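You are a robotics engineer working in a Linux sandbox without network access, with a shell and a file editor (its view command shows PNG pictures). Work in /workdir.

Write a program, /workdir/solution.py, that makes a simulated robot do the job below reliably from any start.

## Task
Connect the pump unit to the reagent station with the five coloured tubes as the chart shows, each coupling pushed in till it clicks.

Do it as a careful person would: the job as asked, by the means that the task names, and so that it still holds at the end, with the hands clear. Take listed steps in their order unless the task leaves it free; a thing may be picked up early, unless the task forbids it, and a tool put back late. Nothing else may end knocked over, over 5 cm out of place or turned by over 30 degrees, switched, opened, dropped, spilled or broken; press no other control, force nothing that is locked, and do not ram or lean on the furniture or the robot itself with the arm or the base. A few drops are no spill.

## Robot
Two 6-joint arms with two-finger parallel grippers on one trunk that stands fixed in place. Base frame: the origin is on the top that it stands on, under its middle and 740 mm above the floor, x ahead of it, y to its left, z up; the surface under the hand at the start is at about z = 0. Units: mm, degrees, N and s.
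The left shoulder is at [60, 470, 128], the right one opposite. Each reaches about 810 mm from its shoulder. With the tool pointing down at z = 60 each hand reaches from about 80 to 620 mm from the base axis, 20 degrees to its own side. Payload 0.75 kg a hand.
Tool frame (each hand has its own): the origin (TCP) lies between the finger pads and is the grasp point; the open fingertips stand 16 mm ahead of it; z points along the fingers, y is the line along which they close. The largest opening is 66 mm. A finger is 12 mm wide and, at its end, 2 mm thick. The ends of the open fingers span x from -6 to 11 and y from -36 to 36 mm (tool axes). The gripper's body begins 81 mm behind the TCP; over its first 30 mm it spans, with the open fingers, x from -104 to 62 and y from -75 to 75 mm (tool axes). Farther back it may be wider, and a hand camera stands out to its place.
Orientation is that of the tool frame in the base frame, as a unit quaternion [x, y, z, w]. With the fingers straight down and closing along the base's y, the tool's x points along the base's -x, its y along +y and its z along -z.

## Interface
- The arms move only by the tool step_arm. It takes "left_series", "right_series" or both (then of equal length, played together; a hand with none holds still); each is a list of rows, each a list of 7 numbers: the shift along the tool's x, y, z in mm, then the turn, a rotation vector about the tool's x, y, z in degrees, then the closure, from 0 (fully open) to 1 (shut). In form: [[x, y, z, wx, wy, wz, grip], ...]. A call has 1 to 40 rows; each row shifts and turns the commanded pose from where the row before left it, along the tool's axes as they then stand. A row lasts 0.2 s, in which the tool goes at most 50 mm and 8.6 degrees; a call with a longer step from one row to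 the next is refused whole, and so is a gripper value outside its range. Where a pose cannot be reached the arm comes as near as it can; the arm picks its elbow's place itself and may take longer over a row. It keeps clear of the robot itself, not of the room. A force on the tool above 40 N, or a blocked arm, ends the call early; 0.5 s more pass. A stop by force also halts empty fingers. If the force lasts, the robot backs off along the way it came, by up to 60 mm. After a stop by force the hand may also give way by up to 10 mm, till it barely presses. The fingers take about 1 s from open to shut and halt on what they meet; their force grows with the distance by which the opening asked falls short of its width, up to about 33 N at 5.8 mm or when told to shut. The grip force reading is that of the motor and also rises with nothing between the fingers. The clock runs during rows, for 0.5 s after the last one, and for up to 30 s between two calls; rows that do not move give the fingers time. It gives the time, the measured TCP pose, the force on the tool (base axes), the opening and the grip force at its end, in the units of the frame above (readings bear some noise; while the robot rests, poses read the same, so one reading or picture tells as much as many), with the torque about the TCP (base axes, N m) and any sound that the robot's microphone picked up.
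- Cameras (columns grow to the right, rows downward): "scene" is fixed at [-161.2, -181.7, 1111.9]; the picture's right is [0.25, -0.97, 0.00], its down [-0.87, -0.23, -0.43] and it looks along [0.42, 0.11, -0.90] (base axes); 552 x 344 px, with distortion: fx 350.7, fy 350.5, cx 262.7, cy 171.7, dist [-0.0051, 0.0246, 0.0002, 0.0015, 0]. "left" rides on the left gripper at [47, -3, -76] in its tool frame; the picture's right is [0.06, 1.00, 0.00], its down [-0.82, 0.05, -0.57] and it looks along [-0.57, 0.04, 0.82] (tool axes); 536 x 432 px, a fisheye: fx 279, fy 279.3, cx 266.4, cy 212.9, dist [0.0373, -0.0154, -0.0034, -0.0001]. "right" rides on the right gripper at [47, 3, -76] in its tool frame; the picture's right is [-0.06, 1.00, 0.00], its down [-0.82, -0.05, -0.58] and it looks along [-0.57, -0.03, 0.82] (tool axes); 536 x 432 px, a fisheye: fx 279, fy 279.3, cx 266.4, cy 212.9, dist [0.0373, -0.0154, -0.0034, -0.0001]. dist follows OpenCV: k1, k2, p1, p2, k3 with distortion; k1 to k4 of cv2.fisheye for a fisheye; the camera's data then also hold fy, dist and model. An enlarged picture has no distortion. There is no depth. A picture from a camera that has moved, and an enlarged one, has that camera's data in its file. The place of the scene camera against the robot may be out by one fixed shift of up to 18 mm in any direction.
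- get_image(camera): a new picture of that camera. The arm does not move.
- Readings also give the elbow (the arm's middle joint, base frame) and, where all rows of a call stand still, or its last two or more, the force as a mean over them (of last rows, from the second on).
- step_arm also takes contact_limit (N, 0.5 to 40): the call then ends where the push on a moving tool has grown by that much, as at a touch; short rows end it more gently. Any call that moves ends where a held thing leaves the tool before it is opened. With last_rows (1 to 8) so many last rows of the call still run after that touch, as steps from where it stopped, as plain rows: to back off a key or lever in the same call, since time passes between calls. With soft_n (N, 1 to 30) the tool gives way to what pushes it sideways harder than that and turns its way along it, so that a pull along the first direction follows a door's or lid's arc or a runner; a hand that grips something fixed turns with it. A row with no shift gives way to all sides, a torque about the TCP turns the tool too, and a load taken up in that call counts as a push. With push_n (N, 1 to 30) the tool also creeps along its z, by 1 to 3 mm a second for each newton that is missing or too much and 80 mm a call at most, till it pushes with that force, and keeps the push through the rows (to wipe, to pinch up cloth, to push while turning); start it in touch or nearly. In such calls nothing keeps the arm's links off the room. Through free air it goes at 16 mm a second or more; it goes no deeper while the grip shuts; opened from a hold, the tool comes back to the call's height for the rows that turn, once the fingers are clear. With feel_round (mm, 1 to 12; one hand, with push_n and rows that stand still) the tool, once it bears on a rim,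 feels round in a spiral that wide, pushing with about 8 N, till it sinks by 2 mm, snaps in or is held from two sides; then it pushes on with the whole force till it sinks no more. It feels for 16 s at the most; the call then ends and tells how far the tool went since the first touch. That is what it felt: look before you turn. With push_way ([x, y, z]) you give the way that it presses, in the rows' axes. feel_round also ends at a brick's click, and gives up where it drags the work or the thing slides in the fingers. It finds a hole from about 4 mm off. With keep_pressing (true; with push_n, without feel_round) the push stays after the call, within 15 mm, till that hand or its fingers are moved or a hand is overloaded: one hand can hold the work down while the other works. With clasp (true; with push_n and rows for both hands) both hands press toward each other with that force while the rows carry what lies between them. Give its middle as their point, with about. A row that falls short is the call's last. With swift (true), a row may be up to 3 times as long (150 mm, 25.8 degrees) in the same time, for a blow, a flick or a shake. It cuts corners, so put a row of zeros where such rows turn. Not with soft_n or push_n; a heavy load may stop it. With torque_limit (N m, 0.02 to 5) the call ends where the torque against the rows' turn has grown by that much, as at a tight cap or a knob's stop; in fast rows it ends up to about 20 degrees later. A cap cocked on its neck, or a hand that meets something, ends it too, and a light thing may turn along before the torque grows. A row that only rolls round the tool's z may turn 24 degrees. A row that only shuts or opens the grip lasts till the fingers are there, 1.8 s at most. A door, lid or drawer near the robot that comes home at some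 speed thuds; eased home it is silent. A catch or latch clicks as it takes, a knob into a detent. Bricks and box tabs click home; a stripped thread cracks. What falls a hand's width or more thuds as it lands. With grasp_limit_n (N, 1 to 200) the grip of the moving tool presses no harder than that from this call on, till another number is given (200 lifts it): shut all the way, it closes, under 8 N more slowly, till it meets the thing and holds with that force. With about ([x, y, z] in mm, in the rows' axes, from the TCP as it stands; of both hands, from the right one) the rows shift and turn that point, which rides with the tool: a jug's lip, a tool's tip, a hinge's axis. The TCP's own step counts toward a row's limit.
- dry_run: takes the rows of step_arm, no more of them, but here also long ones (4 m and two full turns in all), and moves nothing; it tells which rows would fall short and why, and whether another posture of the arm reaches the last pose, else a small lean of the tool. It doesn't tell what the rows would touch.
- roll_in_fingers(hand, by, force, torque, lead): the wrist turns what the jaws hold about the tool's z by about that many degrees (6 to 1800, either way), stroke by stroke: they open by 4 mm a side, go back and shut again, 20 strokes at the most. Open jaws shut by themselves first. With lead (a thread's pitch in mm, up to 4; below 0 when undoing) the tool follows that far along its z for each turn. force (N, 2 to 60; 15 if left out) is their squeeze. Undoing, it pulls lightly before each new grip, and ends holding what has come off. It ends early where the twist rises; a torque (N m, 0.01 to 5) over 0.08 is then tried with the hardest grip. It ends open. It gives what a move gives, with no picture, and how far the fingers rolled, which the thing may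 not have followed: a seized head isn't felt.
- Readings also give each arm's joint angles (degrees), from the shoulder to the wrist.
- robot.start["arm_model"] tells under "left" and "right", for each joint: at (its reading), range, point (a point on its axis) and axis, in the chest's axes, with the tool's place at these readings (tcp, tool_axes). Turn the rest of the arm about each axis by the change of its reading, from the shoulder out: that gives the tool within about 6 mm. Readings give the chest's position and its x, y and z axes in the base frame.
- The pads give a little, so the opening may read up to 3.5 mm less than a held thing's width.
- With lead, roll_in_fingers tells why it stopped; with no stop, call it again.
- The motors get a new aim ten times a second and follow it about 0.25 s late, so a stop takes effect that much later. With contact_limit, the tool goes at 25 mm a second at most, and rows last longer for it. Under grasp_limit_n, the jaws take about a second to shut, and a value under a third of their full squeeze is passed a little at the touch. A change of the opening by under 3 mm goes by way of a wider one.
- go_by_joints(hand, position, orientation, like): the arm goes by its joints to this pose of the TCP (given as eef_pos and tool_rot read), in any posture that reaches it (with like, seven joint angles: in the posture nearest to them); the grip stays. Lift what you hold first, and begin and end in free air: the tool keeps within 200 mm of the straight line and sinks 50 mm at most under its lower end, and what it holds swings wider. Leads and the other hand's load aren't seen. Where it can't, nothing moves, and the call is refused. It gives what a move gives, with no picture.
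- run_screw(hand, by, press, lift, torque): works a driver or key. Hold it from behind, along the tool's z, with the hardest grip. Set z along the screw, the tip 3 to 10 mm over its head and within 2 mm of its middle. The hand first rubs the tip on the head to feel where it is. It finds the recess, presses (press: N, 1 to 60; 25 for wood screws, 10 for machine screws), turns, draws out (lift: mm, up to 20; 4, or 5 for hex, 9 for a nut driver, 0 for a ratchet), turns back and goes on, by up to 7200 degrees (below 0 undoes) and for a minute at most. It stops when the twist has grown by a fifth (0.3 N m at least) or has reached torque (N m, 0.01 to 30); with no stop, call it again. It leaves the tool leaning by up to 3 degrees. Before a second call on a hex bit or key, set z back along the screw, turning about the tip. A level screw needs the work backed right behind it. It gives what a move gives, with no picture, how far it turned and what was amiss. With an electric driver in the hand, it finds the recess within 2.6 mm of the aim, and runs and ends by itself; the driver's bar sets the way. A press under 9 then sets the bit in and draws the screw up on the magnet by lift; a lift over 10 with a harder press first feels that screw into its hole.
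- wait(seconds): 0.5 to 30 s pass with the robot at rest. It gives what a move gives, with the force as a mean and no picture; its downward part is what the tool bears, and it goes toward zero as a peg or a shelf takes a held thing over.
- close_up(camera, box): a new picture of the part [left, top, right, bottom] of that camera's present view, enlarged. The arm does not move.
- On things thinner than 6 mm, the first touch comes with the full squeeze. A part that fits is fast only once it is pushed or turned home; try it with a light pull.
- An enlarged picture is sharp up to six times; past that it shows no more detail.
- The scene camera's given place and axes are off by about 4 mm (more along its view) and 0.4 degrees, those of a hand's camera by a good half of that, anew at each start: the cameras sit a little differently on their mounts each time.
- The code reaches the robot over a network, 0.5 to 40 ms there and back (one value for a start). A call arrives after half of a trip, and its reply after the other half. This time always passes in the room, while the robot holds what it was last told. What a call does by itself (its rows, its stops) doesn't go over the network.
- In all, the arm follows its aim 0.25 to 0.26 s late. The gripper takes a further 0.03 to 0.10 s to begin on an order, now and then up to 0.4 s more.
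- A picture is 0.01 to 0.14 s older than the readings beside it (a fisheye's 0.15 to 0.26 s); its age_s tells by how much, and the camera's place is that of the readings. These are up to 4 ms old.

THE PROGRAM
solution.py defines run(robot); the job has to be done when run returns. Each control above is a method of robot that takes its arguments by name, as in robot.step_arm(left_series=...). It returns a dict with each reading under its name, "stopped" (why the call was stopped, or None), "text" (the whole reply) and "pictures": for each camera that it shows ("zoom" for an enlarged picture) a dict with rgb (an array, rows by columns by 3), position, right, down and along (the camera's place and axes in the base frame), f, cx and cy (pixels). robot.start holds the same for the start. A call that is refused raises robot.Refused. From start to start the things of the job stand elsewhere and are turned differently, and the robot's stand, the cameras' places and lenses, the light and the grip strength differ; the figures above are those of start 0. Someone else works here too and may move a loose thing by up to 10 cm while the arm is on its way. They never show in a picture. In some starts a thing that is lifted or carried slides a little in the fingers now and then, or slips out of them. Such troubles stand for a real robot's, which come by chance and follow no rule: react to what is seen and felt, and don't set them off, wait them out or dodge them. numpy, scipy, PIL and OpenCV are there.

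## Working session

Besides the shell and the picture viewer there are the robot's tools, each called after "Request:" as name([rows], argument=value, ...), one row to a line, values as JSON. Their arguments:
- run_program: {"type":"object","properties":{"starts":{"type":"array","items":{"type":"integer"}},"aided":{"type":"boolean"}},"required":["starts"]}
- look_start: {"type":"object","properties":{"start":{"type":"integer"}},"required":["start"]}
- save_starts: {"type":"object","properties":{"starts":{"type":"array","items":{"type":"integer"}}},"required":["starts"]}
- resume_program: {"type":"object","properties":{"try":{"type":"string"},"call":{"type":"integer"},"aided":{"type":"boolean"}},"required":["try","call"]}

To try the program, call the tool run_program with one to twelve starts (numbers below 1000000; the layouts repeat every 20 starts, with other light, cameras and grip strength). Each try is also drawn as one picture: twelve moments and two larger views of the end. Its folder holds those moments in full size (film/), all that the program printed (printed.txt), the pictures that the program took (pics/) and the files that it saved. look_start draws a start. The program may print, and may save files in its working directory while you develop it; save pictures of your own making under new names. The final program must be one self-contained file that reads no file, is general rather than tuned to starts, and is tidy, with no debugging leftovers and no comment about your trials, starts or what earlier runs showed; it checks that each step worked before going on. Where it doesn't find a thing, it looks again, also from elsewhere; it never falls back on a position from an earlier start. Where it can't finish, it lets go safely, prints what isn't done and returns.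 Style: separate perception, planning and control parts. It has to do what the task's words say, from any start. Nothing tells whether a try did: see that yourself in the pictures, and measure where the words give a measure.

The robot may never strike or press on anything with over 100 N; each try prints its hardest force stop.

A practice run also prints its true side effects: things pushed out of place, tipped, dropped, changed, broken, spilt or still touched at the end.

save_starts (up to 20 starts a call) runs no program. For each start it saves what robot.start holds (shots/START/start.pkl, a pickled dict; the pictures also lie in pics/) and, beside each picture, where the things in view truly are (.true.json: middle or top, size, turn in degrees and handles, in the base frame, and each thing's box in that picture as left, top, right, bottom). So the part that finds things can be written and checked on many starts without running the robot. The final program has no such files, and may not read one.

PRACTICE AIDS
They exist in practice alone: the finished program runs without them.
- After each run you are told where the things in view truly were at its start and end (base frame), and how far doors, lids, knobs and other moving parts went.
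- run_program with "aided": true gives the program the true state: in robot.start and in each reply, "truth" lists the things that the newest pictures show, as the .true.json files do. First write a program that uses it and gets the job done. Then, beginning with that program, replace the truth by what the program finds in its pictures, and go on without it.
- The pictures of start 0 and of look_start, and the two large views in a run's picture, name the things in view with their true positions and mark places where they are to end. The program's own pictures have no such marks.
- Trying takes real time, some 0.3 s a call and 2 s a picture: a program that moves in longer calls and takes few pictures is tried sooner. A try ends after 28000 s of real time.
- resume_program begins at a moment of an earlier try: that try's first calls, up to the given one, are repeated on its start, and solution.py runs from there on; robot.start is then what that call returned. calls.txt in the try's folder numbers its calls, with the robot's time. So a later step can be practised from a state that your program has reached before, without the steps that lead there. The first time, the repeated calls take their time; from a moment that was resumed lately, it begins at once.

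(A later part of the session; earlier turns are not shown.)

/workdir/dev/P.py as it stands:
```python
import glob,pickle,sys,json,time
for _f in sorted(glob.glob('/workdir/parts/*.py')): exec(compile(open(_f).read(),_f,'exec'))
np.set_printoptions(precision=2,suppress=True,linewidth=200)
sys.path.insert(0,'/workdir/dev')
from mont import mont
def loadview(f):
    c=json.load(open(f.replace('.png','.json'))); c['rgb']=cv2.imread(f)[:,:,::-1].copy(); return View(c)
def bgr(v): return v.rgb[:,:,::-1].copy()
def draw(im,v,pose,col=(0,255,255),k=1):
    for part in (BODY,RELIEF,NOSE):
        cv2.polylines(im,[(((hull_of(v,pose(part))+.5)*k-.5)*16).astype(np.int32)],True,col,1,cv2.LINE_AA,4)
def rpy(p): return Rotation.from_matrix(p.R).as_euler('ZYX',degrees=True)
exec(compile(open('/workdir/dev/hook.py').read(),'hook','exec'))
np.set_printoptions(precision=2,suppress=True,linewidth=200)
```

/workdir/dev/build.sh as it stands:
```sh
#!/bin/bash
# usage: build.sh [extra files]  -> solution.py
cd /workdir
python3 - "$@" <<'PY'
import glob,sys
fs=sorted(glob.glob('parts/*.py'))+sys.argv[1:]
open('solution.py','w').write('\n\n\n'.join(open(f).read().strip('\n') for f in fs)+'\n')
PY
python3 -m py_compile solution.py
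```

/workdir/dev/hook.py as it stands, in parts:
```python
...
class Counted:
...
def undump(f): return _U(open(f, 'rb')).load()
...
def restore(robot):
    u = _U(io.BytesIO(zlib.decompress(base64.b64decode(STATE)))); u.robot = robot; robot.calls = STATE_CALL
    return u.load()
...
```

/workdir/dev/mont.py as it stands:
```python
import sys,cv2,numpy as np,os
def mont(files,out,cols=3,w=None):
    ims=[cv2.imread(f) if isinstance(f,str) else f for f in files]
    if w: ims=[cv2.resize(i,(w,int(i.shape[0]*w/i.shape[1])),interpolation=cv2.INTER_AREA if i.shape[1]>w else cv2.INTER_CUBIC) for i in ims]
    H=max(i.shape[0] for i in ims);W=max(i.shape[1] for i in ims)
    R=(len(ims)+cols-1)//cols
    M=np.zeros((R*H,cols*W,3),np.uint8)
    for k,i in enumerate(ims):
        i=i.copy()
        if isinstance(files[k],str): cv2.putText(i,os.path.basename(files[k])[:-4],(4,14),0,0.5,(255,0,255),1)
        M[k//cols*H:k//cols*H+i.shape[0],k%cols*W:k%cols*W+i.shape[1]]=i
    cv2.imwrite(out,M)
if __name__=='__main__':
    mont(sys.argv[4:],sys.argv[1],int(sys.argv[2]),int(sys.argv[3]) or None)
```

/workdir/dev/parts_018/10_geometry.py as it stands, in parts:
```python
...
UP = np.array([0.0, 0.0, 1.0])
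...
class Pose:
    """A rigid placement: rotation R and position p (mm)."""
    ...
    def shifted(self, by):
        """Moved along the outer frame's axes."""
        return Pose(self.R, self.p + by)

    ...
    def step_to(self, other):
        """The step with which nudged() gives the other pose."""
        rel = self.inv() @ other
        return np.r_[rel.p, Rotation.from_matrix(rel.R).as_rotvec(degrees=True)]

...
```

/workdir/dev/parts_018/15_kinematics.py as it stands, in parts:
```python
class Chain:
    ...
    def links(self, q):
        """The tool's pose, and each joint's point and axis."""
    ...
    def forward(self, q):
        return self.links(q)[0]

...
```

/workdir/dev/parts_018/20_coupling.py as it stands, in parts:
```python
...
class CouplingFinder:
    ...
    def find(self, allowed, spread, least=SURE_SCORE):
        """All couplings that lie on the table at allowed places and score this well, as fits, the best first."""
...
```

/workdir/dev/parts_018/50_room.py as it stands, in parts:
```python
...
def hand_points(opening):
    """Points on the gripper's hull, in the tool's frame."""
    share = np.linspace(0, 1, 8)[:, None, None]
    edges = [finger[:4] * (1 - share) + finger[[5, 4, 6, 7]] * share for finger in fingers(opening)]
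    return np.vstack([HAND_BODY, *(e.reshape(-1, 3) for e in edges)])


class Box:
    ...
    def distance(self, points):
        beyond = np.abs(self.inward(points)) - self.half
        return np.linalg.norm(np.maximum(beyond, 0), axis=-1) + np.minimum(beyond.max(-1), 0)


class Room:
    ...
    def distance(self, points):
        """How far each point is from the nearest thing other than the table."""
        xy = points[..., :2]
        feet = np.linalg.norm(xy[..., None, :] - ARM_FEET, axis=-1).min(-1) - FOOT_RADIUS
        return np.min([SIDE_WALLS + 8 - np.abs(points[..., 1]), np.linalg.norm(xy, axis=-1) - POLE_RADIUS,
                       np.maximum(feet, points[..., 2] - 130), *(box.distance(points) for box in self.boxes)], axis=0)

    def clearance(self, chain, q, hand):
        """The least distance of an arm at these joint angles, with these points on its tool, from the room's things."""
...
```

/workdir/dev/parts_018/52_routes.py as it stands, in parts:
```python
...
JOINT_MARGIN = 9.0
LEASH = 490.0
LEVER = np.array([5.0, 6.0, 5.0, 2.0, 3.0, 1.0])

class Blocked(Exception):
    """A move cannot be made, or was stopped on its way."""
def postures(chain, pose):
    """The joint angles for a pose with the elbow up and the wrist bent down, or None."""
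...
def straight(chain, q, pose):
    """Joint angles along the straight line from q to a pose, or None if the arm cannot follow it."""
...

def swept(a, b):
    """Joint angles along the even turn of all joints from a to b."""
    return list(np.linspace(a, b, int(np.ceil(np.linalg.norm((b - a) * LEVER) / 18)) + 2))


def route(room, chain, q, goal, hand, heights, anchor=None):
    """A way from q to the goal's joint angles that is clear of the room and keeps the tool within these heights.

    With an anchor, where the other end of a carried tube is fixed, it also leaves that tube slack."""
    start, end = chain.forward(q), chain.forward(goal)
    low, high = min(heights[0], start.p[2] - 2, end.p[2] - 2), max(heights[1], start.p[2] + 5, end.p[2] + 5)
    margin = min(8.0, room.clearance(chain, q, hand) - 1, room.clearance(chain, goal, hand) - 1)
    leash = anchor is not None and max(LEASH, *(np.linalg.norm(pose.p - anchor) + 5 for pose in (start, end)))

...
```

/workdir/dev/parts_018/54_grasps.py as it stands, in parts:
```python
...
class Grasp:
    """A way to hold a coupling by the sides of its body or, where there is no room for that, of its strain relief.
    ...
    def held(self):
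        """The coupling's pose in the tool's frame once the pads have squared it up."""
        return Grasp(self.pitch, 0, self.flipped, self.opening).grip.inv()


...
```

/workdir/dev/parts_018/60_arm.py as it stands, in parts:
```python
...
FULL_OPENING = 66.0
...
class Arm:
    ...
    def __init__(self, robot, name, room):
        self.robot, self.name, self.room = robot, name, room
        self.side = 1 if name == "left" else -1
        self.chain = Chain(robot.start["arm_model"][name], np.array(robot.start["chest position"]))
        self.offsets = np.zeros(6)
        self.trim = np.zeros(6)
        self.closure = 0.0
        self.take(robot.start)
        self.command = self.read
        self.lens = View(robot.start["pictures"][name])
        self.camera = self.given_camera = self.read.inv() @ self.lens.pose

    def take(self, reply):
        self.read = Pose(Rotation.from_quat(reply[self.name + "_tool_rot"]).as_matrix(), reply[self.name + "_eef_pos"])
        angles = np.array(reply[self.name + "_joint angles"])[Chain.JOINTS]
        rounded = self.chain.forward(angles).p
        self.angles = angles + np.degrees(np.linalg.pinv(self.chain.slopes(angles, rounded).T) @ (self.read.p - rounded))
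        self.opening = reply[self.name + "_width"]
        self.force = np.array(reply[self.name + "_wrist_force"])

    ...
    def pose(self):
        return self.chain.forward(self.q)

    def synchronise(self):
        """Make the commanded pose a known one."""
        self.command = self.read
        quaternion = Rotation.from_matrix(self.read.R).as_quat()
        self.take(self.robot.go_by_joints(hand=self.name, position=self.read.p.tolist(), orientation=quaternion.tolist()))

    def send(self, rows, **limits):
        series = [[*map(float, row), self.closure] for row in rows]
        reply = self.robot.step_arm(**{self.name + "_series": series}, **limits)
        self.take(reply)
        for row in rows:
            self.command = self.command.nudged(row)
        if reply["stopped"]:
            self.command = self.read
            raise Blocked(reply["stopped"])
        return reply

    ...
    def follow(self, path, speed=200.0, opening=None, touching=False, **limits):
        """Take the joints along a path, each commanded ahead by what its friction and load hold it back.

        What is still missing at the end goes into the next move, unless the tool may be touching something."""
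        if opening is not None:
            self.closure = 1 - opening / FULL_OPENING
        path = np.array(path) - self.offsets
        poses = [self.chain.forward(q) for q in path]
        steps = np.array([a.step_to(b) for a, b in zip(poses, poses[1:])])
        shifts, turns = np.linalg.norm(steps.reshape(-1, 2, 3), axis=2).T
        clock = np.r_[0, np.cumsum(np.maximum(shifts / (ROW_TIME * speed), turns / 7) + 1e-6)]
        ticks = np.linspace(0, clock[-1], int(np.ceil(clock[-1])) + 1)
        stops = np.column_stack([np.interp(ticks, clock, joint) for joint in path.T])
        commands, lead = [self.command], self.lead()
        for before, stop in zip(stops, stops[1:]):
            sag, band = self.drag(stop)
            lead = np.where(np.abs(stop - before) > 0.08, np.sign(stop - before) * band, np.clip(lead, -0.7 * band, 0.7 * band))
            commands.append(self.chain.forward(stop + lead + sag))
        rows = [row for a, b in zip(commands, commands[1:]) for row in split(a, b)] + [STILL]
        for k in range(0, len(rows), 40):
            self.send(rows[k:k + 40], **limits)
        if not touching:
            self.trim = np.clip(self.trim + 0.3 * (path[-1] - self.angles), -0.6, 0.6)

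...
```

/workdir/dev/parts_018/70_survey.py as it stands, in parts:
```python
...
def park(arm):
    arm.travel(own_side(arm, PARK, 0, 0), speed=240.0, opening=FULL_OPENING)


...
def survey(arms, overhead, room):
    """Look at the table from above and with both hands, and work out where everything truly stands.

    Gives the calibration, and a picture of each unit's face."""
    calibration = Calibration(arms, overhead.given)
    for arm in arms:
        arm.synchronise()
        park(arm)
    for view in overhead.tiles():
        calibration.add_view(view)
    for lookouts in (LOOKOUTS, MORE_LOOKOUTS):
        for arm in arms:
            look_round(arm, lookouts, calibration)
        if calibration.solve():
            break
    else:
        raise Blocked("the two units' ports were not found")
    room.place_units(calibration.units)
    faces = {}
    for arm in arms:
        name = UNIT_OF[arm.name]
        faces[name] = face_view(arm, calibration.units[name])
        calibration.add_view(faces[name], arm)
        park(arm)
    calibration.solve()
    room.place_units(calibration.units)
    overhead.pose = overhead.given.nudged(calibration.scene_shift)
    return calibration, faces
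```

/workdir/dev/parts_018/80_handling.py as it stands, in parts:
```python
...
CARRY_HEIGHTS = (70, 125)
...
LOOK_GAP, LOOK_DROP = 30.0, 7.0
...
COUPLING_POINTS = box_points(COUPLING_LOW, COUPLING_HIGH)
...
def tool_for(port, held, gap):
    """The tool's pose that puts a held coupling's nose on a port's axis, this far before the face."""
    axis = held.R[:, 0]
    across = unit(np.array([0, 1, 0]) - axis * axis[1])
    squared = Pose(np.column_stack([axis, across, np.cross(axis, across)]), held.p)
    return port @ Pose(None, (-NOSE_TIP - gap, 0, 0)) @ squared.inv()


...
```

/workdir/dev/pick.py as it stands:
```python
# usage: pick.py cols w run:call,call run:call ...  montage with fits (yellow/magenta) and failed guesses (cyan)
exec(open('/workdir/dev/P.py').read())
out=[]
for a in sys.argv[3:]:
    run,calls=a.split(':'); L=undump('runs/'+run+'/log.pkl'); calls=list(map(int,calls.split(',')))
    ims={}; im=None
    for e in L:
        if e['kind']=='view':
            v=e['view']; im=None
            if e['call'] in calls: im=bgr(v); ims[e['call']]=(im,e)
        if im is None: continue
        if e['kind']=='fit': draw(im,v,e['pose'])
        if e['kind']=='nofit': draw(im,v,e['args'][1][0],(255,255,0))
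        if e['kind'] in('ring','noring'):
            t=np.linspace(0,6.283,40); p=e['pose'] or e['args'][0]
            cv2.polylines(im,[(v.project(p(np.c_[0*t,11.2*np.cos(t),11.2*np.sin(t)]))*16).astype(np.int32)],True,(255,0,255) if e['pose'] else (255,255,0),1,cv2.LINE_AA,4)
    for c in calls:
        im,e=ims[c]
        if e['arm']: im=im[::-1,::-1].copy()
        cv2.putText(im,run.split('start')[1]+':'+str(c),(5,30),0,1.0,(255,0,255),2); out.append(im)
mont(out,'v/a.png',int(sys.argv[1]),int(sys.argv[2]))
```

```bash
cd /workdir && python3 dev/story.py runs/018_start9; python3 dev/story.py runs/018_start19 300-700;  python3 dev/story.py runs/018_start18 350-400
```

```text
#39 r red [262 -221 -76] -> [261 -219 10 / -75 2 2] (30, 10, 0, 34, -1) D w14.6
#58 r red [218 -153 0] -> [221 -160 16 / -4 -2 -2] (38, 0, 0, 34, -1) D w14.7 | *13.4 ok
#86 l blue [294 338 84] -> [292 337 8 / 84 -1 -0] (30, -10, 0, 34, -1) D w14.9 !94 stopped in row 11 (left hand): the force on the tool passed its limit at 46 N (t !95 heard: thud
#103 r green [226 -428 -87] -> [226 -422 8 / -87 0 1] (38, 0, 0, 34, -1) D w14.5 | *13.5 ok
#132 l green [192 222 81] -> [192 222 8 / 80 2 -1] (38, 0, 0, 34, -1) D w14.5 | *14.1 ok
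#164 l red [189 284 83] -> [189 285 7 / 83 -0 -1] (38, 0, 0, 34, -1) D w15.1 |  miss0.9 |  miss1.2 | *15.0 ok
#216 l blue [294 371 77] -> [291 369 8 / 77 -0 -0] (38, -10, 0, 34, -1) D w14.5 | *13.7 ok
#245 r blue [129 -135 -110] -> [130 -135 8 / -109 -0 2] (38, 0, 1, 34, -1) shift w14.6
#257 r blue [170 -134 -64] nofit@259
#269 l yellow [110 272 82] -> [111 272 8 / 82 0 -1] (38, 10, 0, 34, -1) D w14.8 | *12.4 ok
#297 r black [85 -233 -90] -> [87 -235 5 / -89 -1 -1] (38, -10, 0, 34, -1) D w15.1 | *11.9 ok
#328 r blue [94 -142 -132] -> [95 -143 10 / -131 5 1] (38, 0, 0, 34, -1) shift !334 stopped in row 3 (right hand): the force on the tool passed its limit at 40 N (t
#343 l black [38 130 107] -> [40 131 6 / 106 -1 -0] (15, 0, 0, 34, -1) shift w15.0
#356 l black [80 110 -163] nofit@358
#368 l black [89 144 132] -> [89 145 8 / 130 5 0] (38, 0, 0, 34, -1) shift w15.0
#380 l black [87 110 -140] -> [89 136 10 / 156 10 0] (38, 0, 0, 34, -1) shift w14.7
#394 l black [100 100 -159] nofit@396 -> [99 125 10 / 158 13 0] (38, 0, 0, 34, -1) shift w14.9
#419 l black [130 146 152] -> [127 145 12 / 144 21 -7] (38, 0, 0, 34, -1) shift w14.9
#432 l black [116 115 -171] nofit@434 -> [115 138 11 / 152 16 0] (38, 0, 0, 34, -1) shift w14.8
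#447 l black [102 103 -163] -> [97 107 11 / 177 14 0] (38, 0, 0, 34, -1) shift w14.7
#471 r yellow [25 -278 -99] -> [29 -277 8 / -99 1 1] (38, -20, 0, 24, -1) D w15.1 | *12.1 ok
#502 r blue [97 -148 -129] -> [99 -148 8 / -128 4 1] (38, 0, 1, 34, -1) shift w14.7
#516 r blue [56 -151 142] -> [47 -194 8 / -161 1 -3] (38, 0, 0, 34, -1) shift w14.6
#531 r blue [6 -193 178] -> [6 -194 7 / -173 1 -7] (38, 0, 0, 34, -1) shift w14.9
#554 l black [117 137 152] -> [116 138 9 / 149 9 1] (38, 0, 0, 34, -1) shift w14.9
#567 l black [108 103 -166] -> [105 107 12 / 177 16 1] (38, 0, 0, 34, -1) shift w14.8
#581 l black [131 108 -163] nofit@583
#593 l black [129 145 147] -> [127 146 10 / 143 11 1] (38, 0, 0, 34, -1) shift w15.0
#607 l black [120 113 -172] nofit@609 -> [117 118 12 / 171 19 1] (38, 0, 0, 34, -1) shift w14.6
#624 l black [101 80 -169] -> [99 86 12 / -173 16 0] (38, 0, 0, 34, -1) D w14.8 |  miss0.7 |  miss1.1 | *14.5 ok
#684 r blue [-37 -191 -179] -> [-32 -192 7 / -179 1 -6] (38, 0, 0, 34, -1) shift w14.9
#698 r blue [-74 -192 161] -> [-71 -188 5 / 177 2 -1] (38, 0, 0, 34, -1) D w15.0 | *12.6 ok

#302 r yellow [80 -274 -86] -> [82 -270 9 / -87 0 0] (38, -10, 0, 34, -1) D w14.8 | *11.5 ok
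#330 l yellow [52 174 104] -> [55 171 11 / 104 1 -0] (38, 0, 1, 34, -1) shift w14.9
#344 l yellow [95 132 -166] -> [74 166 12 / 137 0 0] (38, 0, 0, 34, -1) shift w14.9
#359 l yellow [74 125 -178] nofit@361 -> [61 150 12 / 148 0 1] (38, 0, 0, 34, -1) shift w14.8
#384 l yellow [52 120 173] -> [53 119 11 / 173 -0 0] (38, 0, 0, 34, -1) shift w14.9
#397 l yellow [94 117 -167] -> [66 164 12 / 137 0 0] (38, 0, 0, 34, -1) shift w15.1
#412 l yellow [85 123 -177] -> [70 162 12 / 139 0 90] (38, 0, 0, 34, -1) shift w14.9
#435 l yellow [63 127 170] -> [65 126 11 / 170 0 0] (38, 0, 0, 34, -1) shift w14.6
#448 l yellow [105 124 -170] -> [71 166 12 / 136 0 0] (38, 0, 0, 34, -1) shift w14.6
#463 l yellow [72 125 -179] -> [65 132 12 / 165 -0 0] (38, 0, 0, 34, -1) shift w14.8
#486 l yellow [76 168 136] -> [77 167 11 / 135 0 0] (38, 0, 0, 34, -1) shift w14.7
#500 l yellow [77 125 -135] -> [56 160 11 / 167 0 0] (38, 0, 0, 34, -1) shift w15.2
#516 l yellow [77 118 -173] -> [68 144 11 / 168 0 0] (38, 0, 0, 34, -1) shift w14.8
#540 l yellow [91 170 156] -> [92 168 11 / 156 0 0] (38, 0, 0, 34, -1) shift w14.9
#552 l yellow [93 126 -159] -> [76 158 11 / 162 0 90] (38, 0, 0, 34, -1) shift w15.1
#567 l yellow [75 116 -178] -> [73 141 11 / 168 0 0] (38, 0, 0, 34, -1) shift w14.7
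#591 l yellow [93 172 153] -> [94 170 11 / 153 0 0] (38, 0, 0, 34, -1) shift w14.8
#603 l yellow [94 128 -162] -> [78 158 12 / 162 0 90] (38, 0, 0, 34, -1) shift w14.9
#619 l yellow [78 117 -178] -> [75 123 13 / -180 3 0] (38, 0, 0, 34, -1) D w14.8 | *13.4 ok
 ok
#362 r blue [312 -323 -65] -> [309 -317 10 / -64 0 0] (38, 0, 0, 34, -1) D w14.6 | *12.3 ok !388 stopped in row 8 (right hand): the force on the tool passed its limit at 47 N (t
```

```bash
cd /workdir && cat > dev/t28.py <<'E'
# sends in a range
exec(open('/workdir/dev/P.py').read())
np.set_printoptions(precision=0,suppress=True,linewidth=250)
L=undump('runs/'+sys.argv[1]+'/log.pkl'); lo,hi=int(sys.argv[2]),int(sys.argv[3])
for e in L:
    if e['kind']=='send' and lo<=e['call']<=hi: print(e['call'],e['arm'][0],e['rows'],e['pose'].p,e['command'].p-e['read'].p,e['angles'],'F',e['force'],'w',e['opening'],e['text'][:330] if 'stops so' not in e['text'][:10] else '')
E
python3 dev/t28.py 018_start9 87 97; python3 dev/t28.py 018_start9 329 337; python3 dev/t28.py 018_start18 367 392; python3 dev/pick.py 3 520 018_start9:88,90,330,332 018_start18:364,372 2>&1 | tail -1
```

```text
87 l 15 [281. 336.  76.] [ 4. -4.  4.] [ 51.  -1. 128. -27.  70. 150.] F [-2.  3.  2.] w 34.2 
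89 l 4 [284. 333.  38.] [ 2. -1.  1.] [ 51.   6. 129. -29.  65. 154.] F [ 1. -0.  2.] w 34.2 
91 l 5 [287. 332.  23.] [2. 1. 0.] [ 51.   9. 130. -30.  61. 156.] F [-1. -3.  8.] w 34.1 
92 l 3 [285. 333.  21.] [4. 1. 2.] [ 51.   9. 130. -30.  61. 156.] F [-2. -1.  4.] w 14.9 
93 l 4 [279. 333.  76.] [ 3. -5.  8.] [ 52.  -0. 128. -27.  71. 151.] F [-0.  1. -3.] w 14.9 
94 l 17 [274. 337.  91.] [0. 0. 0.] [ 56.  -8. 134. -33.  68. 131.] F [-1.  2.  1.] w 14.9 
95 l 3 [274. 336.  90.] [0. 0. 0.] [ 56.  -8. 134. -33.  68. 131.] F [-3.  2.  5.] w 31.8 heard: thud | stops so far: 1, the hardest at 46 N
96 l 4 [266. 323. 143.] [-1. -3.  5.] [ 59. -13. 127. -31.  78. 127.] F [ 1.  0. -3.] w 31.8 
97 l 12 [300. 470. 321.] [-1.  0.  7.] [ -1. -20.  92.   2. 107.  -3.] F [-0. -1. -3.] w 66.1 
329 r 34 [  99. -135.   77.] [1. 4. 4.] [  73.   25.   94.   19.   95. -156.] F [-2. -5.  1.] w 33.9 
331 r 3 [  98. -139.   42.] [-0.  0.  1.] [  74.   25.   99.   17.   86. -157.] F [0. 1. 1.] w 33.9 
333 r 5 [  99. -138.   24.] [ 0. -0.  1.] [  74.   28.  100.   17.   83. -158.] F [1. 1. 2.] w 33.9 
334 r 3 [  98. -139.   23.] [0. 0. 0.] [  74.   28.  100.   17.   83. -158.] F [0. 1. 1.] w 17.2 
335 r 3 [  98. -139.   23.] [-0. -0.  0.] [  74.   28.  100.   17.   83. -158.] F [ 0. -2.  0.] w 32.1 
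336 r 4 [ 111. -124.   77.] [3. 2. 8.] [  73.   24.   93.   17.   92. -157.] F [-1. -0. -3.] w 32.1 
337 r 34 [ 299. -474.  319.] [3. 2. 5.] [ -3. -19.  93.   4. 107.   0.] F [ 0.  0. -1.] w 65.9 
367 r 5 [ 305. -310.   24.] [ 2. -1.  0.] [ 55.  15. 124. -35.  68. 141.] F [-0.  0.  2.] w 34.0 
368 r 3 [ 306. -309.   23.] [ 2. -2.  1.] [ 55.  15. 124. -35.  67. 141.] F [-0.  2.  4.] w 14.6 
369 r 4 [ 306. -308.   77.] [4. 2. 9.] [ 55.   7. 120. -33.  76. 135.] F [ 1.  1. -3.] w 14.6 
370 r 11 [ 355. -116.   91.] [-1. 15. 13.] [ 65.  16. 104. -45.  53.  92.] F [ -4. -10.  -1.] w 14.7 
371 r 4 [ 352. -111.   68.] [-6. 11.  6.] [ 65.  19. 106. -47.  50.  96.] F [-0. -3.  1.] w 14.7 
372 r 2 [ 350. -106.   69.] [-2. 13. 10.] [ 65.  19. 105. -47.  50.  96.] F [-1. -9. -0.] w 14.7 
374 r 3 [ 363. -105.   75.] [ 3. 11. 11.] [ 64.  19. 103. -46.  50.  93.] F [-3. -8. -1.] w 14.7 
375 r 3 [ 371. -105.   75.] [ 3. 11. 12.] [ 63.  20. 102. -46.  49.  92.] F [-3. -5. -0.] w 14.7 
376 r 2 [ 373. -105.   75.] [ 3. 11. 12.] [ 62.  20. 102. -46.  49.  91.] F [-4. -7.  0.] w 14.7 
377 r 2 [ 375. -105.   76.] [ 3. 11. 13.] [ 62.  20. 102. -46.  49.  91.] F [-4. -9. -0.] w 14.7 
378 r 2 [ 375. -105.   76.] [ 2. 12. 13.] [ 62.  20. 102. -45.  49.  91.] F [-3. -8. -1.] w 14.7 
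379 r 2 [ 376. -104.   76.] [ 2. 12. 13.] [ 62.  20. 102. -45.  49.  91.] F [-2. -9. -0.] w 14.7 
380 r 3 [ 381. -105.   76.] [ 3. 11. 12.] [ 62.  20. 101. -45.  49.  90.] F [ -6. -11.   2.] w 14.7 
381 r 2 [ 383. -105.   76.] [14.  5. 18.] [ 61.  21. 101. -45.  49.  89.] F [ -9. -10.  -3.] w 14.7 
382 r 2 [ 386. -105.   76.] [23. -1. 22.] [ 61.  21. 100. -45.  49.  88.] F [-11.  -8.  -6.] w 14.7 
383 r 2 [ 390. -105.   76.] [32. -8. 26.] [ 60.  21. 100. -45.  48.  87.] F [-14.  -5.  -7.] w 14.7 heard: snap
384 r 3 [ 391. -105.   76.] [-13.  18.  10.] [ 60.  21. 100. -45.  48.  87.] F [ 7. -3. -2.] w 14.7 
385 r 2 [ 391. -105.   76.] [ 0. 11. 15.] [ 60.  21. 100. -45.  48.  87.] F [-1. -3. -2.] w 14.7 
386 r 3 [ 389. -103.   76.] [ 2.  9. 15.] [ 61.  21. 100. -45.  48.  87.] F [-1. -2. -2.] w 32.3 
387 r 4 [ 360. -105.  121.] [-2. 14. 23.] [ 64.  15. 100. -42.  55.  84.] F [ 0. -4. -4.] w 32.2 
388 r 11 [ 308. -243.  221.] [0. 0. 0.] [ 48. -14. 109.  -9.  70.  40.] F [-2.  1.  1.] w 61.1 
389 r 3 [ 308. -241.  220.] [-0. -1.  1.] [ 48. -14. 109.  -9.  70.  40.] F [-1. -1.  1.] w 61.1 
390 r 4 [ 301. -238.  282.] [-2. -1.  9.] [ 49. -16.  99.  -9.  79.  40.] F [ 0.  1. -2.] w 61.1 
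391 r 6 [ 302. -468.  320.] [ 1. -3.  6.] [  0. -20.  93.   1. 107.   0.] F [-3. -0. -3.] w 66.1 
KeyError: 372
```

```bash
cd /workdir && cat dev/t28.py | head -0; python3 dev/pick.py 3 520 018_start9:88,90,330,332 018_start18:364,373 2>&1 | tail -1; grep -i "stop" runs/018_start18/calls.txt runs/018_start9/calls.txt | head; ls runs/018_start18/film | head -20
```

```text
00_0s.png
01_53s.png
02_89s.png
03_108s.png
04_130s.png
05_154s.png
06_209s.png
07_249s.png
08_302s.png
09_357s.png
10_443s.png
11_517s.png
```

View /workdir/v/a.png

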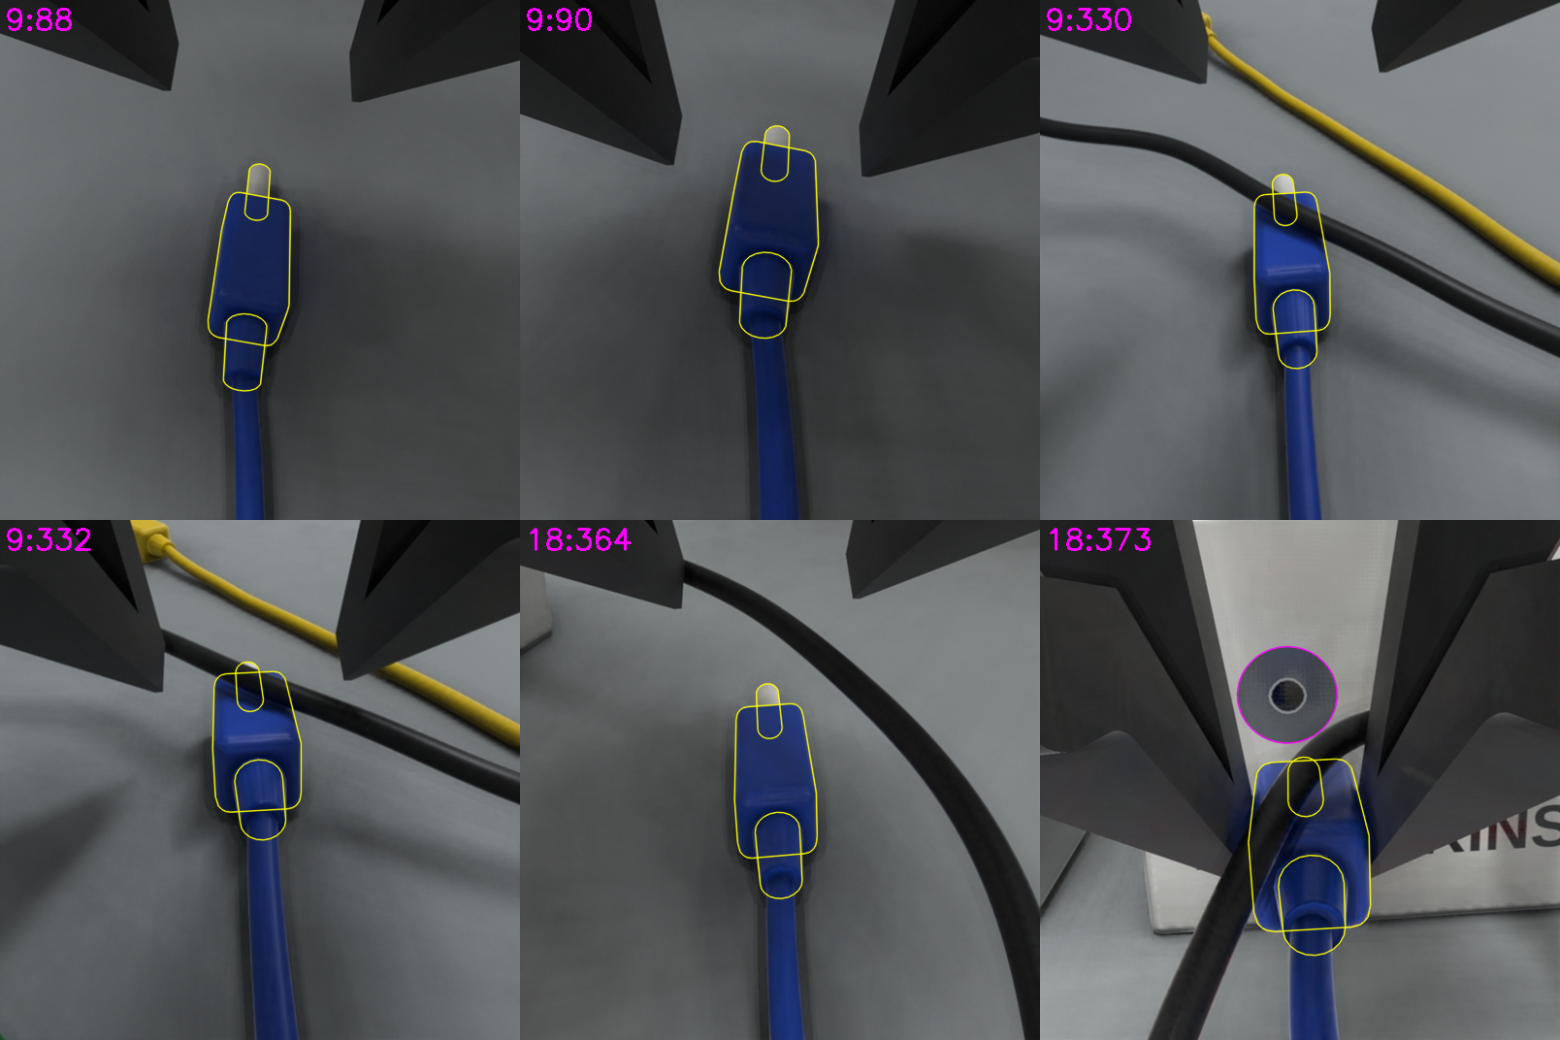

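```bash
cd /workdir && cat > dev/x2.py <<'E'
exec(open('/workdir/dev/P.py').read())
np.set_printoptions(precision=0,suppress=True,linewidth=250)
run='runs/018_start9'; job=undump(run+'/ck_86.pkl'); L=undump(run+'/log.pkl')
s=[e for e in L if e['kind']=='send' and e['call']==93][0]
arm=job.arms[0]; arm.angles=s['angles']; arm.opening=15
end=[e for e in job.ends if e.colour=='blue' and e.arm is arm][0]
g=Grasp(30,-10,False,34); held=g.held(); port=end.port
print(port.p, job.units['pump'].p, end.anchor)
arrival=tool_for(port,held,LOOK_GAP).shifted(UP*20)
hand=np.vstack([hand_points(15),held(COUPLING_POINTS)])
path=route(job.room,arm.chain,arm.q,postures(arm.chain,arrival),hand,CARRY_HEIGHTS,end.anchor)
for q in path:
    T,j,a=arm.chain.links(q); d=job.room.distance(T(hand)); print(q,T.p,'%.1f'%job.room.clearance(arm.chain,q,hand),hand[d.argmin()],T(hand[d.argmin()]))
E
python3 dev/x2.py; grep -n "^9[2-6] " runs/018_start9/calls.txt; ls runs/018_start9/film
```

```text
[307. 110.  62.] [307. 110.  62.] None
[ 53.  -1. 128. -29.  72. 153.] [279. 333.  76.] 1.5 [  20.  -75. -106.] [331. 256. 169.]
[ 51.  -3. 130. -29.  71. 151.] [281. 346.  77.] 14.1 [  20.  -75. -106.] [332. 270. 171.]
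[ 49.  -4. 132. -30.  70. 150.] [282. 360.  78.] 27.6 [  20.  -75. -106.] [334. 283. 172.]
[ 47.  -6. 134. -31.  69. 148.] [283. 373.  79.] 36.5 [ 62. -11. -97.] [274. 271. 133.]
[ 44.  -8. 135. -31.  68. 147.] [285. 386.  80.] 42.9 [ 62. -11. -97.] [275. 285. 134.]
[ 42.  -9. 137. -32.  68. 145.] [286. 400.  82.] 52.1 [ 62. -11. -97.] [277. 298. 136.]
[ 39. -11. 138. -33.  67. 143.] [287. 413.  83.] 54.4 [-20.  75. -80.] [198. 400. 148.]
[ 37. -12. 139. -34.  66. 141.] [289. 427.  84.] 50.2 [-20.  75. -80.] [199. 414. 149.]
[ 34. -14. 140. -35.  65. 138.] [290. 440.  85.] 45.8 [ -20.   75. -106.] [195. 414. 172.]
[ 37. -14. 140. -35.  65. 138.] [288. 426.  86.] 46.5 [ -20.   75. -106.] [192. 406. 173.]
[ 41. -13. 139. -35.  65. 138.] [286. 411.  86.] 48.1 [ -20.   75. -106.] [190. 397. 174.]
[ 44. -13. 139. -35.  66. 137.] [284. 397.  87.] 50.5 [ -20.   75. -106.] [187. 388. 175.]
[ 47. -12. 138. -35.  66. 136.] [282. 383.  87.] 38.5 [  20.  -75. -106.] [315. 293. 177.]
[ 50. -11. 137. -35.  66. 136.] [280. 368.  88.] 22.5 [  20.  -75. -106.] [307. 276. 177.]
[ 53. -10. 136. -35.  66. 135.] [278. 354.  88.] 9.6 [ 20. -75. -93.] [305. 265. 166.]
[ 56.  -9. 135. -35.  66. 133.] [276. 339.  89.] 4.9 [ 20. -75. -80.] [302. 254. 155.]
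[ 58.  -8. 134. -35.  66. 132.] [274. 325.  89.] 1.4 [ -7. -75. -80.] [307. 257. 169.]
[ 60.  -7. 133. -35.  66. 131.] [272. 311.  90.] 6.1 [ -7. -75. -80.] [301. 240. 169.]
[ 62.  -6. 132. -35.  66. 129.] [270. 296.  90.] 9.1 [-20. -75. -80.] [302. 232. 176.]
[ 64.  -5. 130. -35.  66. 127.] [268. 282.  91.] 13.1 [-20. -75. -80.] [296. 216. 176.]
[ 66.  -4. 129. -36.  65. 125.] [266. 268.  91.] 18.2 [-20. -75. -80.] [291. 199. 175.]
[ 67.  -3. 127. -36.  65. 123.] [264. 253.  92.] 14.0 [-18.  -8.  36.] [297. 266.  71.]
[ 69.  -2. 126. -36.  64. 121.] [262. 239.  92.] 10.3 [-26.  -8.  22.] [295. 250.  87.]
[ 70.  -1. 124. -36.  64. 119.] [260. 224.  93.] 2.7 [-26.  -8.  22.] [293. 233.  88.]
[ 71.   1. 123. -36.  63. 116.] [258. 210.  93.] 4.3 [-26.  -8.  22.] [292. 217.  88.]
[ 72.   2. 121. -36.  63. 113.] [256. 196.  94.] 6.0 [-26.  -8.  22.] [290. 201.  88.]
[ 73.   3. 119. -36.  62. 111.] [254. 181.  94.] 7.8 [-26.  -8.  22.] [288. 184.  89.]
[ 74.   4. 117. -36.  62. 108.] [252. 167.  95.] 9.8 [-26.  -8.  22.] [286. 168.  89.]
[ 75.   5. 115. -36.  61. 105.] [250. 153.  95.] 11.9 [-26.  -8.  22.] [284. 151.  89.]
[ 76.   7. 114. -35.  60. 101.] [248. 138.  96.] 14.1 [-26.  -8.  22.] [282. 135.  90.]
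[ 76.   8. 112. -35.  60.  98.] [246. 124.  96.] 16.5 [-26.  -8.  22.] [280. 118.  90.]
[ 77.   9. 109. -35.  59.  95.] [244. 110.  97.] 19.0 [-26.   8.  22.] [277. 118.  90.]
92:92 203.5 s step_arm
93:93 204.8 s step_arm
94:94 208.5 s step_arm
95:95 209.8 s step_arm
96:96 211.1 s step_arm
00_0s.png
01_72s.png
02_117s.png
03_155s.png
04_210s.png
05_278s.png
06_361s.png
07_458s.png
08_578s.png
09_765s.png
10_943s.png
11_1142s.png
```

```bash
cd /workdir && cat > dev/x3.py <<'E'
exec(open('/workdir/dev/P.py').read())
np.set_printoptions(precision=0,suppress=True,linewidth=250)
def selfd(chain,q,hand=hand_points(34)):
    T,j,a=chain.links(q); P=T(hand); s,e=j[1],j[2]; u=e-s
    t=np.clip((P-s)@u/(u@u),0,1); d=np.linalg.norm(P-s-t[:,None]*u,axis=1); k=d.argmin()
    return d[k],t[k],hand[k],P[k]
job=undump('runs/018_start17/ck_232.pkl'); ch=job.arms[1].chain
for q in ([61.7,-5.9,142.1,-24,83.1,158.7],[57.6,-6.8,138.6,-22.5,84.7,148.3],[57.1,-7.1,139,-22.5,84.6,148.1]): print(selfd(ch,np.array(q)))
R=[]
for run in sorted(glob.glob('runs/01[78]_*')):
    L=undump(run+'/log.pkl'); job=undump(sorted(glob.glob(run+'/ck_*.pkl'))[0]); arms={a.name:a for a in job.arms}
    for e in L:
        if e['kind']=='send': R.append((*selfd(arms[e['arm']].chain,e['angles']),run[5:],e['call'],e['angles']))
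R.sort(key=lambda r:r[0]); seen=set()
for r in R:
    if (r[4],r[5]//30) not in seen and len(seen)<8: seen.add((r[4],r[5]//30)); print('%.0f %.2f'%r[:2],*r[2:])
E
python3 dev/x3.py
```

```text
(np.float64(112.49745456432461), np.float64(0.0809568426511952), array([-20., -75., -80.]), array([ 108., -366.,  142.]))
(np.float64(120.42638965669796), np.float64(0.1424872880048962), array([-20., -75., -80.]), array([ 125., -365.,  162.]))
(np.float64(118.60709186977049), np.float64(0.13966113784749457), array([-20., -75., -80.]), array([ 125., -367.,  162.]))
99 0.12 [-112.   22. -121.] [119. 392. 169.] 018_start0 163 [  94.  -14.  151.  -53.   59. -163.]
101 0.24 [-112.   22. -121.] [127. 377. 180.] 017_start8 306 [ 73.   2. 143. -13.  68. 163.]
101 0.31 [-112.   22. -121.] [ 85. 347. 187.] 017_start2 325 [ 78.   7. 139.  13.  76. 157.]
102 0.00 [ -20.   75. -106.] [157. 441. 137.] 018_start0 212 [ 15. -33. 155.  20.  40.  76.]
107 0.10 [-20.  75. -80.] [ 84. 364. 149.] 018_start0 375 [ 78.  -6. 142. -27.  86. 157.]
115 0.30 [-112.   22. -121.] [119. 347. 184.] 018_start11 332 [ 78.   6. 138. -12.  72. 165.]
116 0.33 [-112.   22. -121.] [119. 348. 199.] 018_start11 329 [ 78.   3. 137. -12.  75. 164.]
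116 0.04 [-20. -75. -80.] [ 120. -370.  127.] 018_start17 239 [ 56.  -5. 143. -21.  73. 149.]
```

```bash
cd /workdir && cat > dev/x1.py <<'E'
def run(robot):
    robot = Counted(robot)
    job = restore(robot)
    arm = job.arms[1]; ch = arm.chain
    def probe(q, show=False):
        qs = np.linspace(arm.angles, q, 30); P = [arm.command] + [ch.forward(x) for x in qs[1:]]
        rows = [[*map(float, a.step_to(b)), 0.5] for a, b in zip(P, P[1:])]
        t = robot.dry_run(right_series=rows)['text']
        if show: print(t)
        return t
    q0 = np.array([61.7, -5.9, 142.1, -24, 83.1, 158.7])
    probe(q0, True)
    for k in range(6):
        for d in (-12, -5, 5, 12):
            q = q0.copy(); q[k] += d
            if abs(q[5]) > 168: continue
            t = probe(q); i = t.find('row'); print(k, d, t[i:i + 90].replace('\n', ' ') if 'short' in t and 'meet' in t else 'ok')
E
dev/build.sh dev/hook.py dev/state.py dev/x1.py
```

```text
(no output)
```

Request:
resume_program(try="018_start17", call=232)

```text
start 17: the program ran to its end; ended at 354 s after 24 calls; force stops 0; side effects: none; picture: runs/020_start17/film.png
truly, at the start (base frame, mm): blue tube middle [204.0, 33.0, 3.0]; blue coupling middle [160.0, 318.0, 8.0], turned -81.0 degrees; blue coupling middle [248.0, -252.0, 8.0], turned -89.0 degrees; green tube middle [171.0, -120.0, 3.0]; green coupling middle [154.0, 167.0, 8.0], turned -58.0 degrees; green coupling middle [189.0, -408.0, 8.0], turned -66.0 degrees; red tube middle [297.0, -99.0, 3.0]; red coupling middle [285.0, 188.0, 8.0], turned 11.0 degrees; red coupling middle [323.0, -384.0, 8.0], turned 151.0 degrees; yellow tube middle [113.0, 3.0, 3.0]; yellow coupling middle [82.0, 290.0, 8.0], turned -58.0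 degrees; yellow coupling middle [145.0, -283.0, 8.0], turned -100.0 degrees; black tube middle [331.0, 14.0, 3.0]; black coupling middle [339.0, 302.0, 8.0], turned 42.0 degrees; black coupling middle [337.0, -273.0, 8.0], turned 116.0 degrees
truly, at the end (base frame, mm): blue tube middle [187.0, 55.0, 18.0]; blue coupling middle [161.0, 323.0, 8.0], turned 11.0 degrees; blue coupling middle [347.0, -102.0, 60.0], turned 43.0 degrees; green tube middle [145.0, -125.0, 3.0]; green coupling middle [152.0, 158.0, 8.0], turned 150.0 degrees; green coupling middle [189.0, -408.0, 8.0], turned 61.0 degrees; red tube middle [208.0, -90.0, 27.0]; red coupling middle [347.0, 2.0, 60.0], turned 97.0 degrees; red coupling middle [348.0, -210.0, 60.0], turned 106.0 degrees; yellow tube middle [112.0, 3.0, 3.0]; yellow coupling middle [82.0, 290.0, 8.0], turned 90.0 degrees; yellow coupling middle [145.0, -283.0, 8.0], turned 120.0 degrees; black tube middle [234.0, -133.0, 26.0]; black coupling middle [347.0, 56.0, 60.0], turned 92.0 degrees; black coupling middle [347.0, -318.0, 60.0], turned 120.0 degrees
right hand would fall short: row 28, 29 (row 28: the arm would meet the robot's body; short by 7.0 mm and 3.0 degrees; no clear posture reaches the last pose from here)
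0 -12 row 28, 29 (row 28: the arm would meet the robot's body; short by 5.0 mm and 2.0 degrees; 
0 -5 row 28, 29 (row 28: the arm would meet the robot's body; short by 6.0 mm and 2.0 degrees; 
0 5 row 28, 29 (row 28: the arm would meet the robot's body; short by 7.0 mm and 3.0 degrees; 
0 12 row 28, 29 (row 28: the arm would meet the robot's body; short by 7.0 mm and 3.0 degrees; 
1 -12 ok
1 -5 row 29 (row 29: the arm would meet the robot's body; short by 8.0 mm and 3.0 degrees; no c
1 5 row 27, 28, 29 (row 27: the arm would meet the robot's body; short by 3.0 mm and 1.0 degre
1 12 row 27, 28, 29 (row 27: the arm would meet the robot's body; short by 8.0 mm and 4.0 degre
2 -12 ok
2 -5 ok
2 5 row 25, 26, 27, 28, 29 (row 25: the arm would meet the robot's body; short by 7.0 mm and 3
2 12 row 24, 25, 26, 27, 28, 29 (row 24: the arm would meet the robot's body; short by 11.0 mm 
3 -12 ok
3 -5 ok
3 5 row 27, 28, 29 (row 27: the arm would meet the robot's body; short by 8.0 mm and 3.0 degre
3 12 row 26, 27, 28, 29 (row 26: the arm would meet the robot's body; short by 8.0 mm and 3.0 d
4 -12 ok
4 -5 row 29 (row 29: the arm would meet the robot's body; short by 5.0 mm and 2.0 degrees; no c
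4 5 row 27, 28, 29 (row 27: the arm would meet the robot's body; short by 4.0 mm and 2.0 degre
4 12 ok
5 -12 row 28, 29 (row 28: the arm would meet the robot's body; short by 7.0 mm and 2.0 degrees; 
5 -5 row 28, 29 (row 28: the arm would meet the robot's body; short by 7.0 mm and 3.0 degrees; 
5 5 row 28, 29 (row 28: the arm would meet the robot's body; short by 7.0 mm and 3.0 degrees;
```

```bash
cd /workdir && python3 - <<'E'
def sub(f,a,b):
    s=open(f).read(); assert s.count(a)==1,(f,a,s.count(a)); open(f,'w').write(s.replace(a,b))
f='parts/60_arm.py'
sub(f,"""        self.command = self.read
        self.lens""","""        self.command, self.adrift = self.read, True
        self.lens""")
sub(f,'''        """Make the commanded pose a known one."""
        self.command = self.read
        quaternion = Rotation.from_matrix(self.read.R).as_quat()
        self.take(self.robot.go_by_joints(hand=self.name, position=self.read.p.tolist(), orientation=quaternion.tolist()))
''','''        """Make the commanded pose a known one, which it is not after a move that was stopped or fell short."""
        with contextlib.suppress(self.robot.Refused):
            reply = self.robot.go_by_joints(hand=self.name, position=self.read.p.tolist(), like=np.insert(self.angles, 2, 0).tolist(),
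                                            orientation=Rotation.from_matrix(self.read.R).as_quat().tolist())
            self.command, self.adrift = self.read, False
            self.take(reply)
''')
sub(f,'''        if reply["stopped"]:
            self.command = self.read
            raise''','''        if reply["stopped"] or "out of reach" in reply["text"]:
            self.command, self.adrift = self.read, True
        if reply["stopped"]:
            raise''')
sub(f,'''        if opening is not None:
            self.closure = 1 - opening / FULL_OPENING
        path''','''        if self.adrift:
            self.synchronise()
        if opening is not None:
            self.closure = 1 - opening / FULL_OPENING
        path''')
sub(f,'''        if not touching:
            self.trim''','''        if not touching and not self.adrift:
            self.trim''')
sub('parts/70_survey.py',"""        arm.synchronise()
""","")
sub('parts/70_survey.py',"speed=240.0, opening=FULL_OPENING)","speed=240.0)")

f='parts/52_routes.py'
s=open(f).read(); i=s.index('def route(')
s=s[:i]+'''def join(chain, q, goal, free, stops):
    """A way from q to the goal through free joint angles, over two of the stops at the most; or None."""
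    def leg(a, b):
        for path in (straight(chain, a, chain.forward(b)), swept(a, b)):
            if path and np.abs(path[-1] - b).max() < 1 and all(map(free, path)):
                return path
        return None

    direct = leg(q, goal)
    if direct:
        return direct
    outs, backs = [], []
    for stop in sorted(filter(free, stops()), key=lambda stop: apart(q, stop) + apart(stop, goal)):
        out, back = leg(q, stop), leg(stop, goal)
        if out and back:
            return out + back[1:]
        outs += [out] * bool(out)
        backs += [back] * bool(back)
    for out, back in itertools.product(outs[:8], backs[:8]):
        middle = leg(out[-1], back[0])
        if middle:
            return out + middle[1:] + back[1:]
    return None


def route(room, chain, q, goal, hand, heights, anchor=None):
    """A way from q to the goal's joint angles that is clear of the room and keeps the tool within these heights.

    It comes as close to things as its ends do only near those ends, if that can be helped.
    With an anchor, where the other end of a carried tube is fixed, it also leaves that tube slack."""
    start, end = chain.forward(q), chain.forward(goal)
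    low, high = min(heights[0], start.p[2] - 2, end.p[2] - 2), max(heights[1], start.p[2] + 5, end.p[2] + 5)
    ends = [(at, room.clearance(chain, at, hand) - 1) for at in (q, goal)]
    leash = anchor is not None and max(LEASH, *(np.linalg.norm(pose.p - anchor) + 5 for pose in (start, end)))

    def free(widening, at):
        place = chain.forward(at).p
        slack = anchor is None or np.linalg.norm(place - anchor) < leash
        margin = min(ROUTE_MARGIN, *(room_there + widening * apart(at, there) for there, room_there in ends))
        return slack and low < place[2] < high and room.clearance(chain, at, hand) > margin

    @functools.cache
    def stops():
        places = itertools.product((170, 230, 290, 360), np.sign(chain.points[0, 1]) * np.array([60, 180, 300, 440]),
                                   np.linspace(low + 15, high - 15, 3))
        poses = itertools.product((chain.forward((q + goal) / 2).R, start.R, end.R), places)
        return [stop for stop in (postures(chain, Pose(*pose)) for pose in poses) if stop is not None]

    for widening in (0.1, 0.03, 0.0):
        way = join(chain, q, goal, functools.partial(free, widening), stops)
        if way:
            return way
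    raise Blocked(f"no clear way to {end.p.round()}")
'''
s=s.replace('''def swept(a, b):
    """Joint angles along the even turn of all joints from a to b."""
    return list(np.linspace(a, b, int(np.ceil(np.linalg.norm((b - a) * LEVER) / 18)) + 2))
''','''def apart(a, b):
    """Roughly how far the arm moves between two sets of joint angles (mm)."""
    return np.linalg.norm((b - a) * LEVER)


def swept(a, b):
    """Joint angles along the even turn of all joints from a to b."""
    return list(np.linspace(a, b, int(np.ceil(apart(a, b) / 18)) + 2))
''').replace("LEASH = 490.0\n","ROUTE_MARGIN = 10.0\nLEASH = 490.0\n")
open(f,'w').write(s)
E
python3 dev/x2.py | awk 'NR%3==1' | cut -c1-75; python3 --version; grep -n "FULL_OPENING" parts/*
```

```text
[307. 110.  62.] [307. 110.  62.] None
[ 47.  -2. 129. -31.  70. 148.] [297. 357.  78.] 17.2 [ 62. -11. -97.] [288
[ 38.  -3. 130. -33.  66. 141.] [324. 392.  81.] 34.8 [ 62. -11. -97.] [315
[ 29.  -3. 129. -36.  63. 134.] [351. 428.  84.] 53.2 [ 62. -11. -97.] [342
[ 32.  -5. 130. -35.  65. 136.] [340. 418.  89.] 53.3 [ 62. -11. -97.] [331
[ 41.  -6. 130. -32.  70. 142.] [310. 386.  95.] 29.3 [ 62. -11. -97.] [301
[ 50.  -6. 129. -29.  75. 148.] [280. 354. 100.] 31.4 [ 62. -11. -74.] [275
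[ 59.  -6. 127. -26.  79. 154.] [250. 322. 106.] 9.6 [ 20. -75. -80.] [307.
[ 66.  -3. 123. -25.  82. 155.] [231. 287. 109.] 27.4 [ 20. -75. -80.] [282
[ 71.   0. 120. -28.  79. 145.] [234. 249. 106.] 38.8 [ -7. -75. -80.] [274
[ 74.   3. 117. -31.  75. 133.] [237. 211. 104.] 28.7 [-18.  -8.  36.] [268
[ 76.   5. 115. -34.  69. 120.] [239. 173. 101.] 23.4 [-26.  -8.  22.] [273
[ 77.   8. 112. -35.  63. 105.] [242. 135.  98.] 19.8 [-26.  -8.  22.] [277
Python 3.13.15
parts/60_arm.py:3:FULL_OPENING = 66.0
parts/60_arm.py:76:            self.closure = 1 - opening / FULL_OPENING
parts/60_arm.py:142:        self.closure = 1 - opening / FULL_OPENING
parts/70_survey.py:20:    arm.travel(unit_pose @ hand_pose((-80, aside, 100), 0, 36), opening=FULL_OPENING)
parts/70_survey.py:26:    arm.travel(pump @ hand_pose((-80, 0, 190), heading, 44), opening=FULL_OPENING)
parts/80_handling.py:57:            arm.travel(own_side(arm, (x, y, 150), heading, pitch), opening=FULL_OPENING)
parts/90_job.py:128:            end.arm.travel(end.port @ hand_pose((-70, aside * end.arm.side, 70), 0, 25), opening=FULL_OPENING)
```

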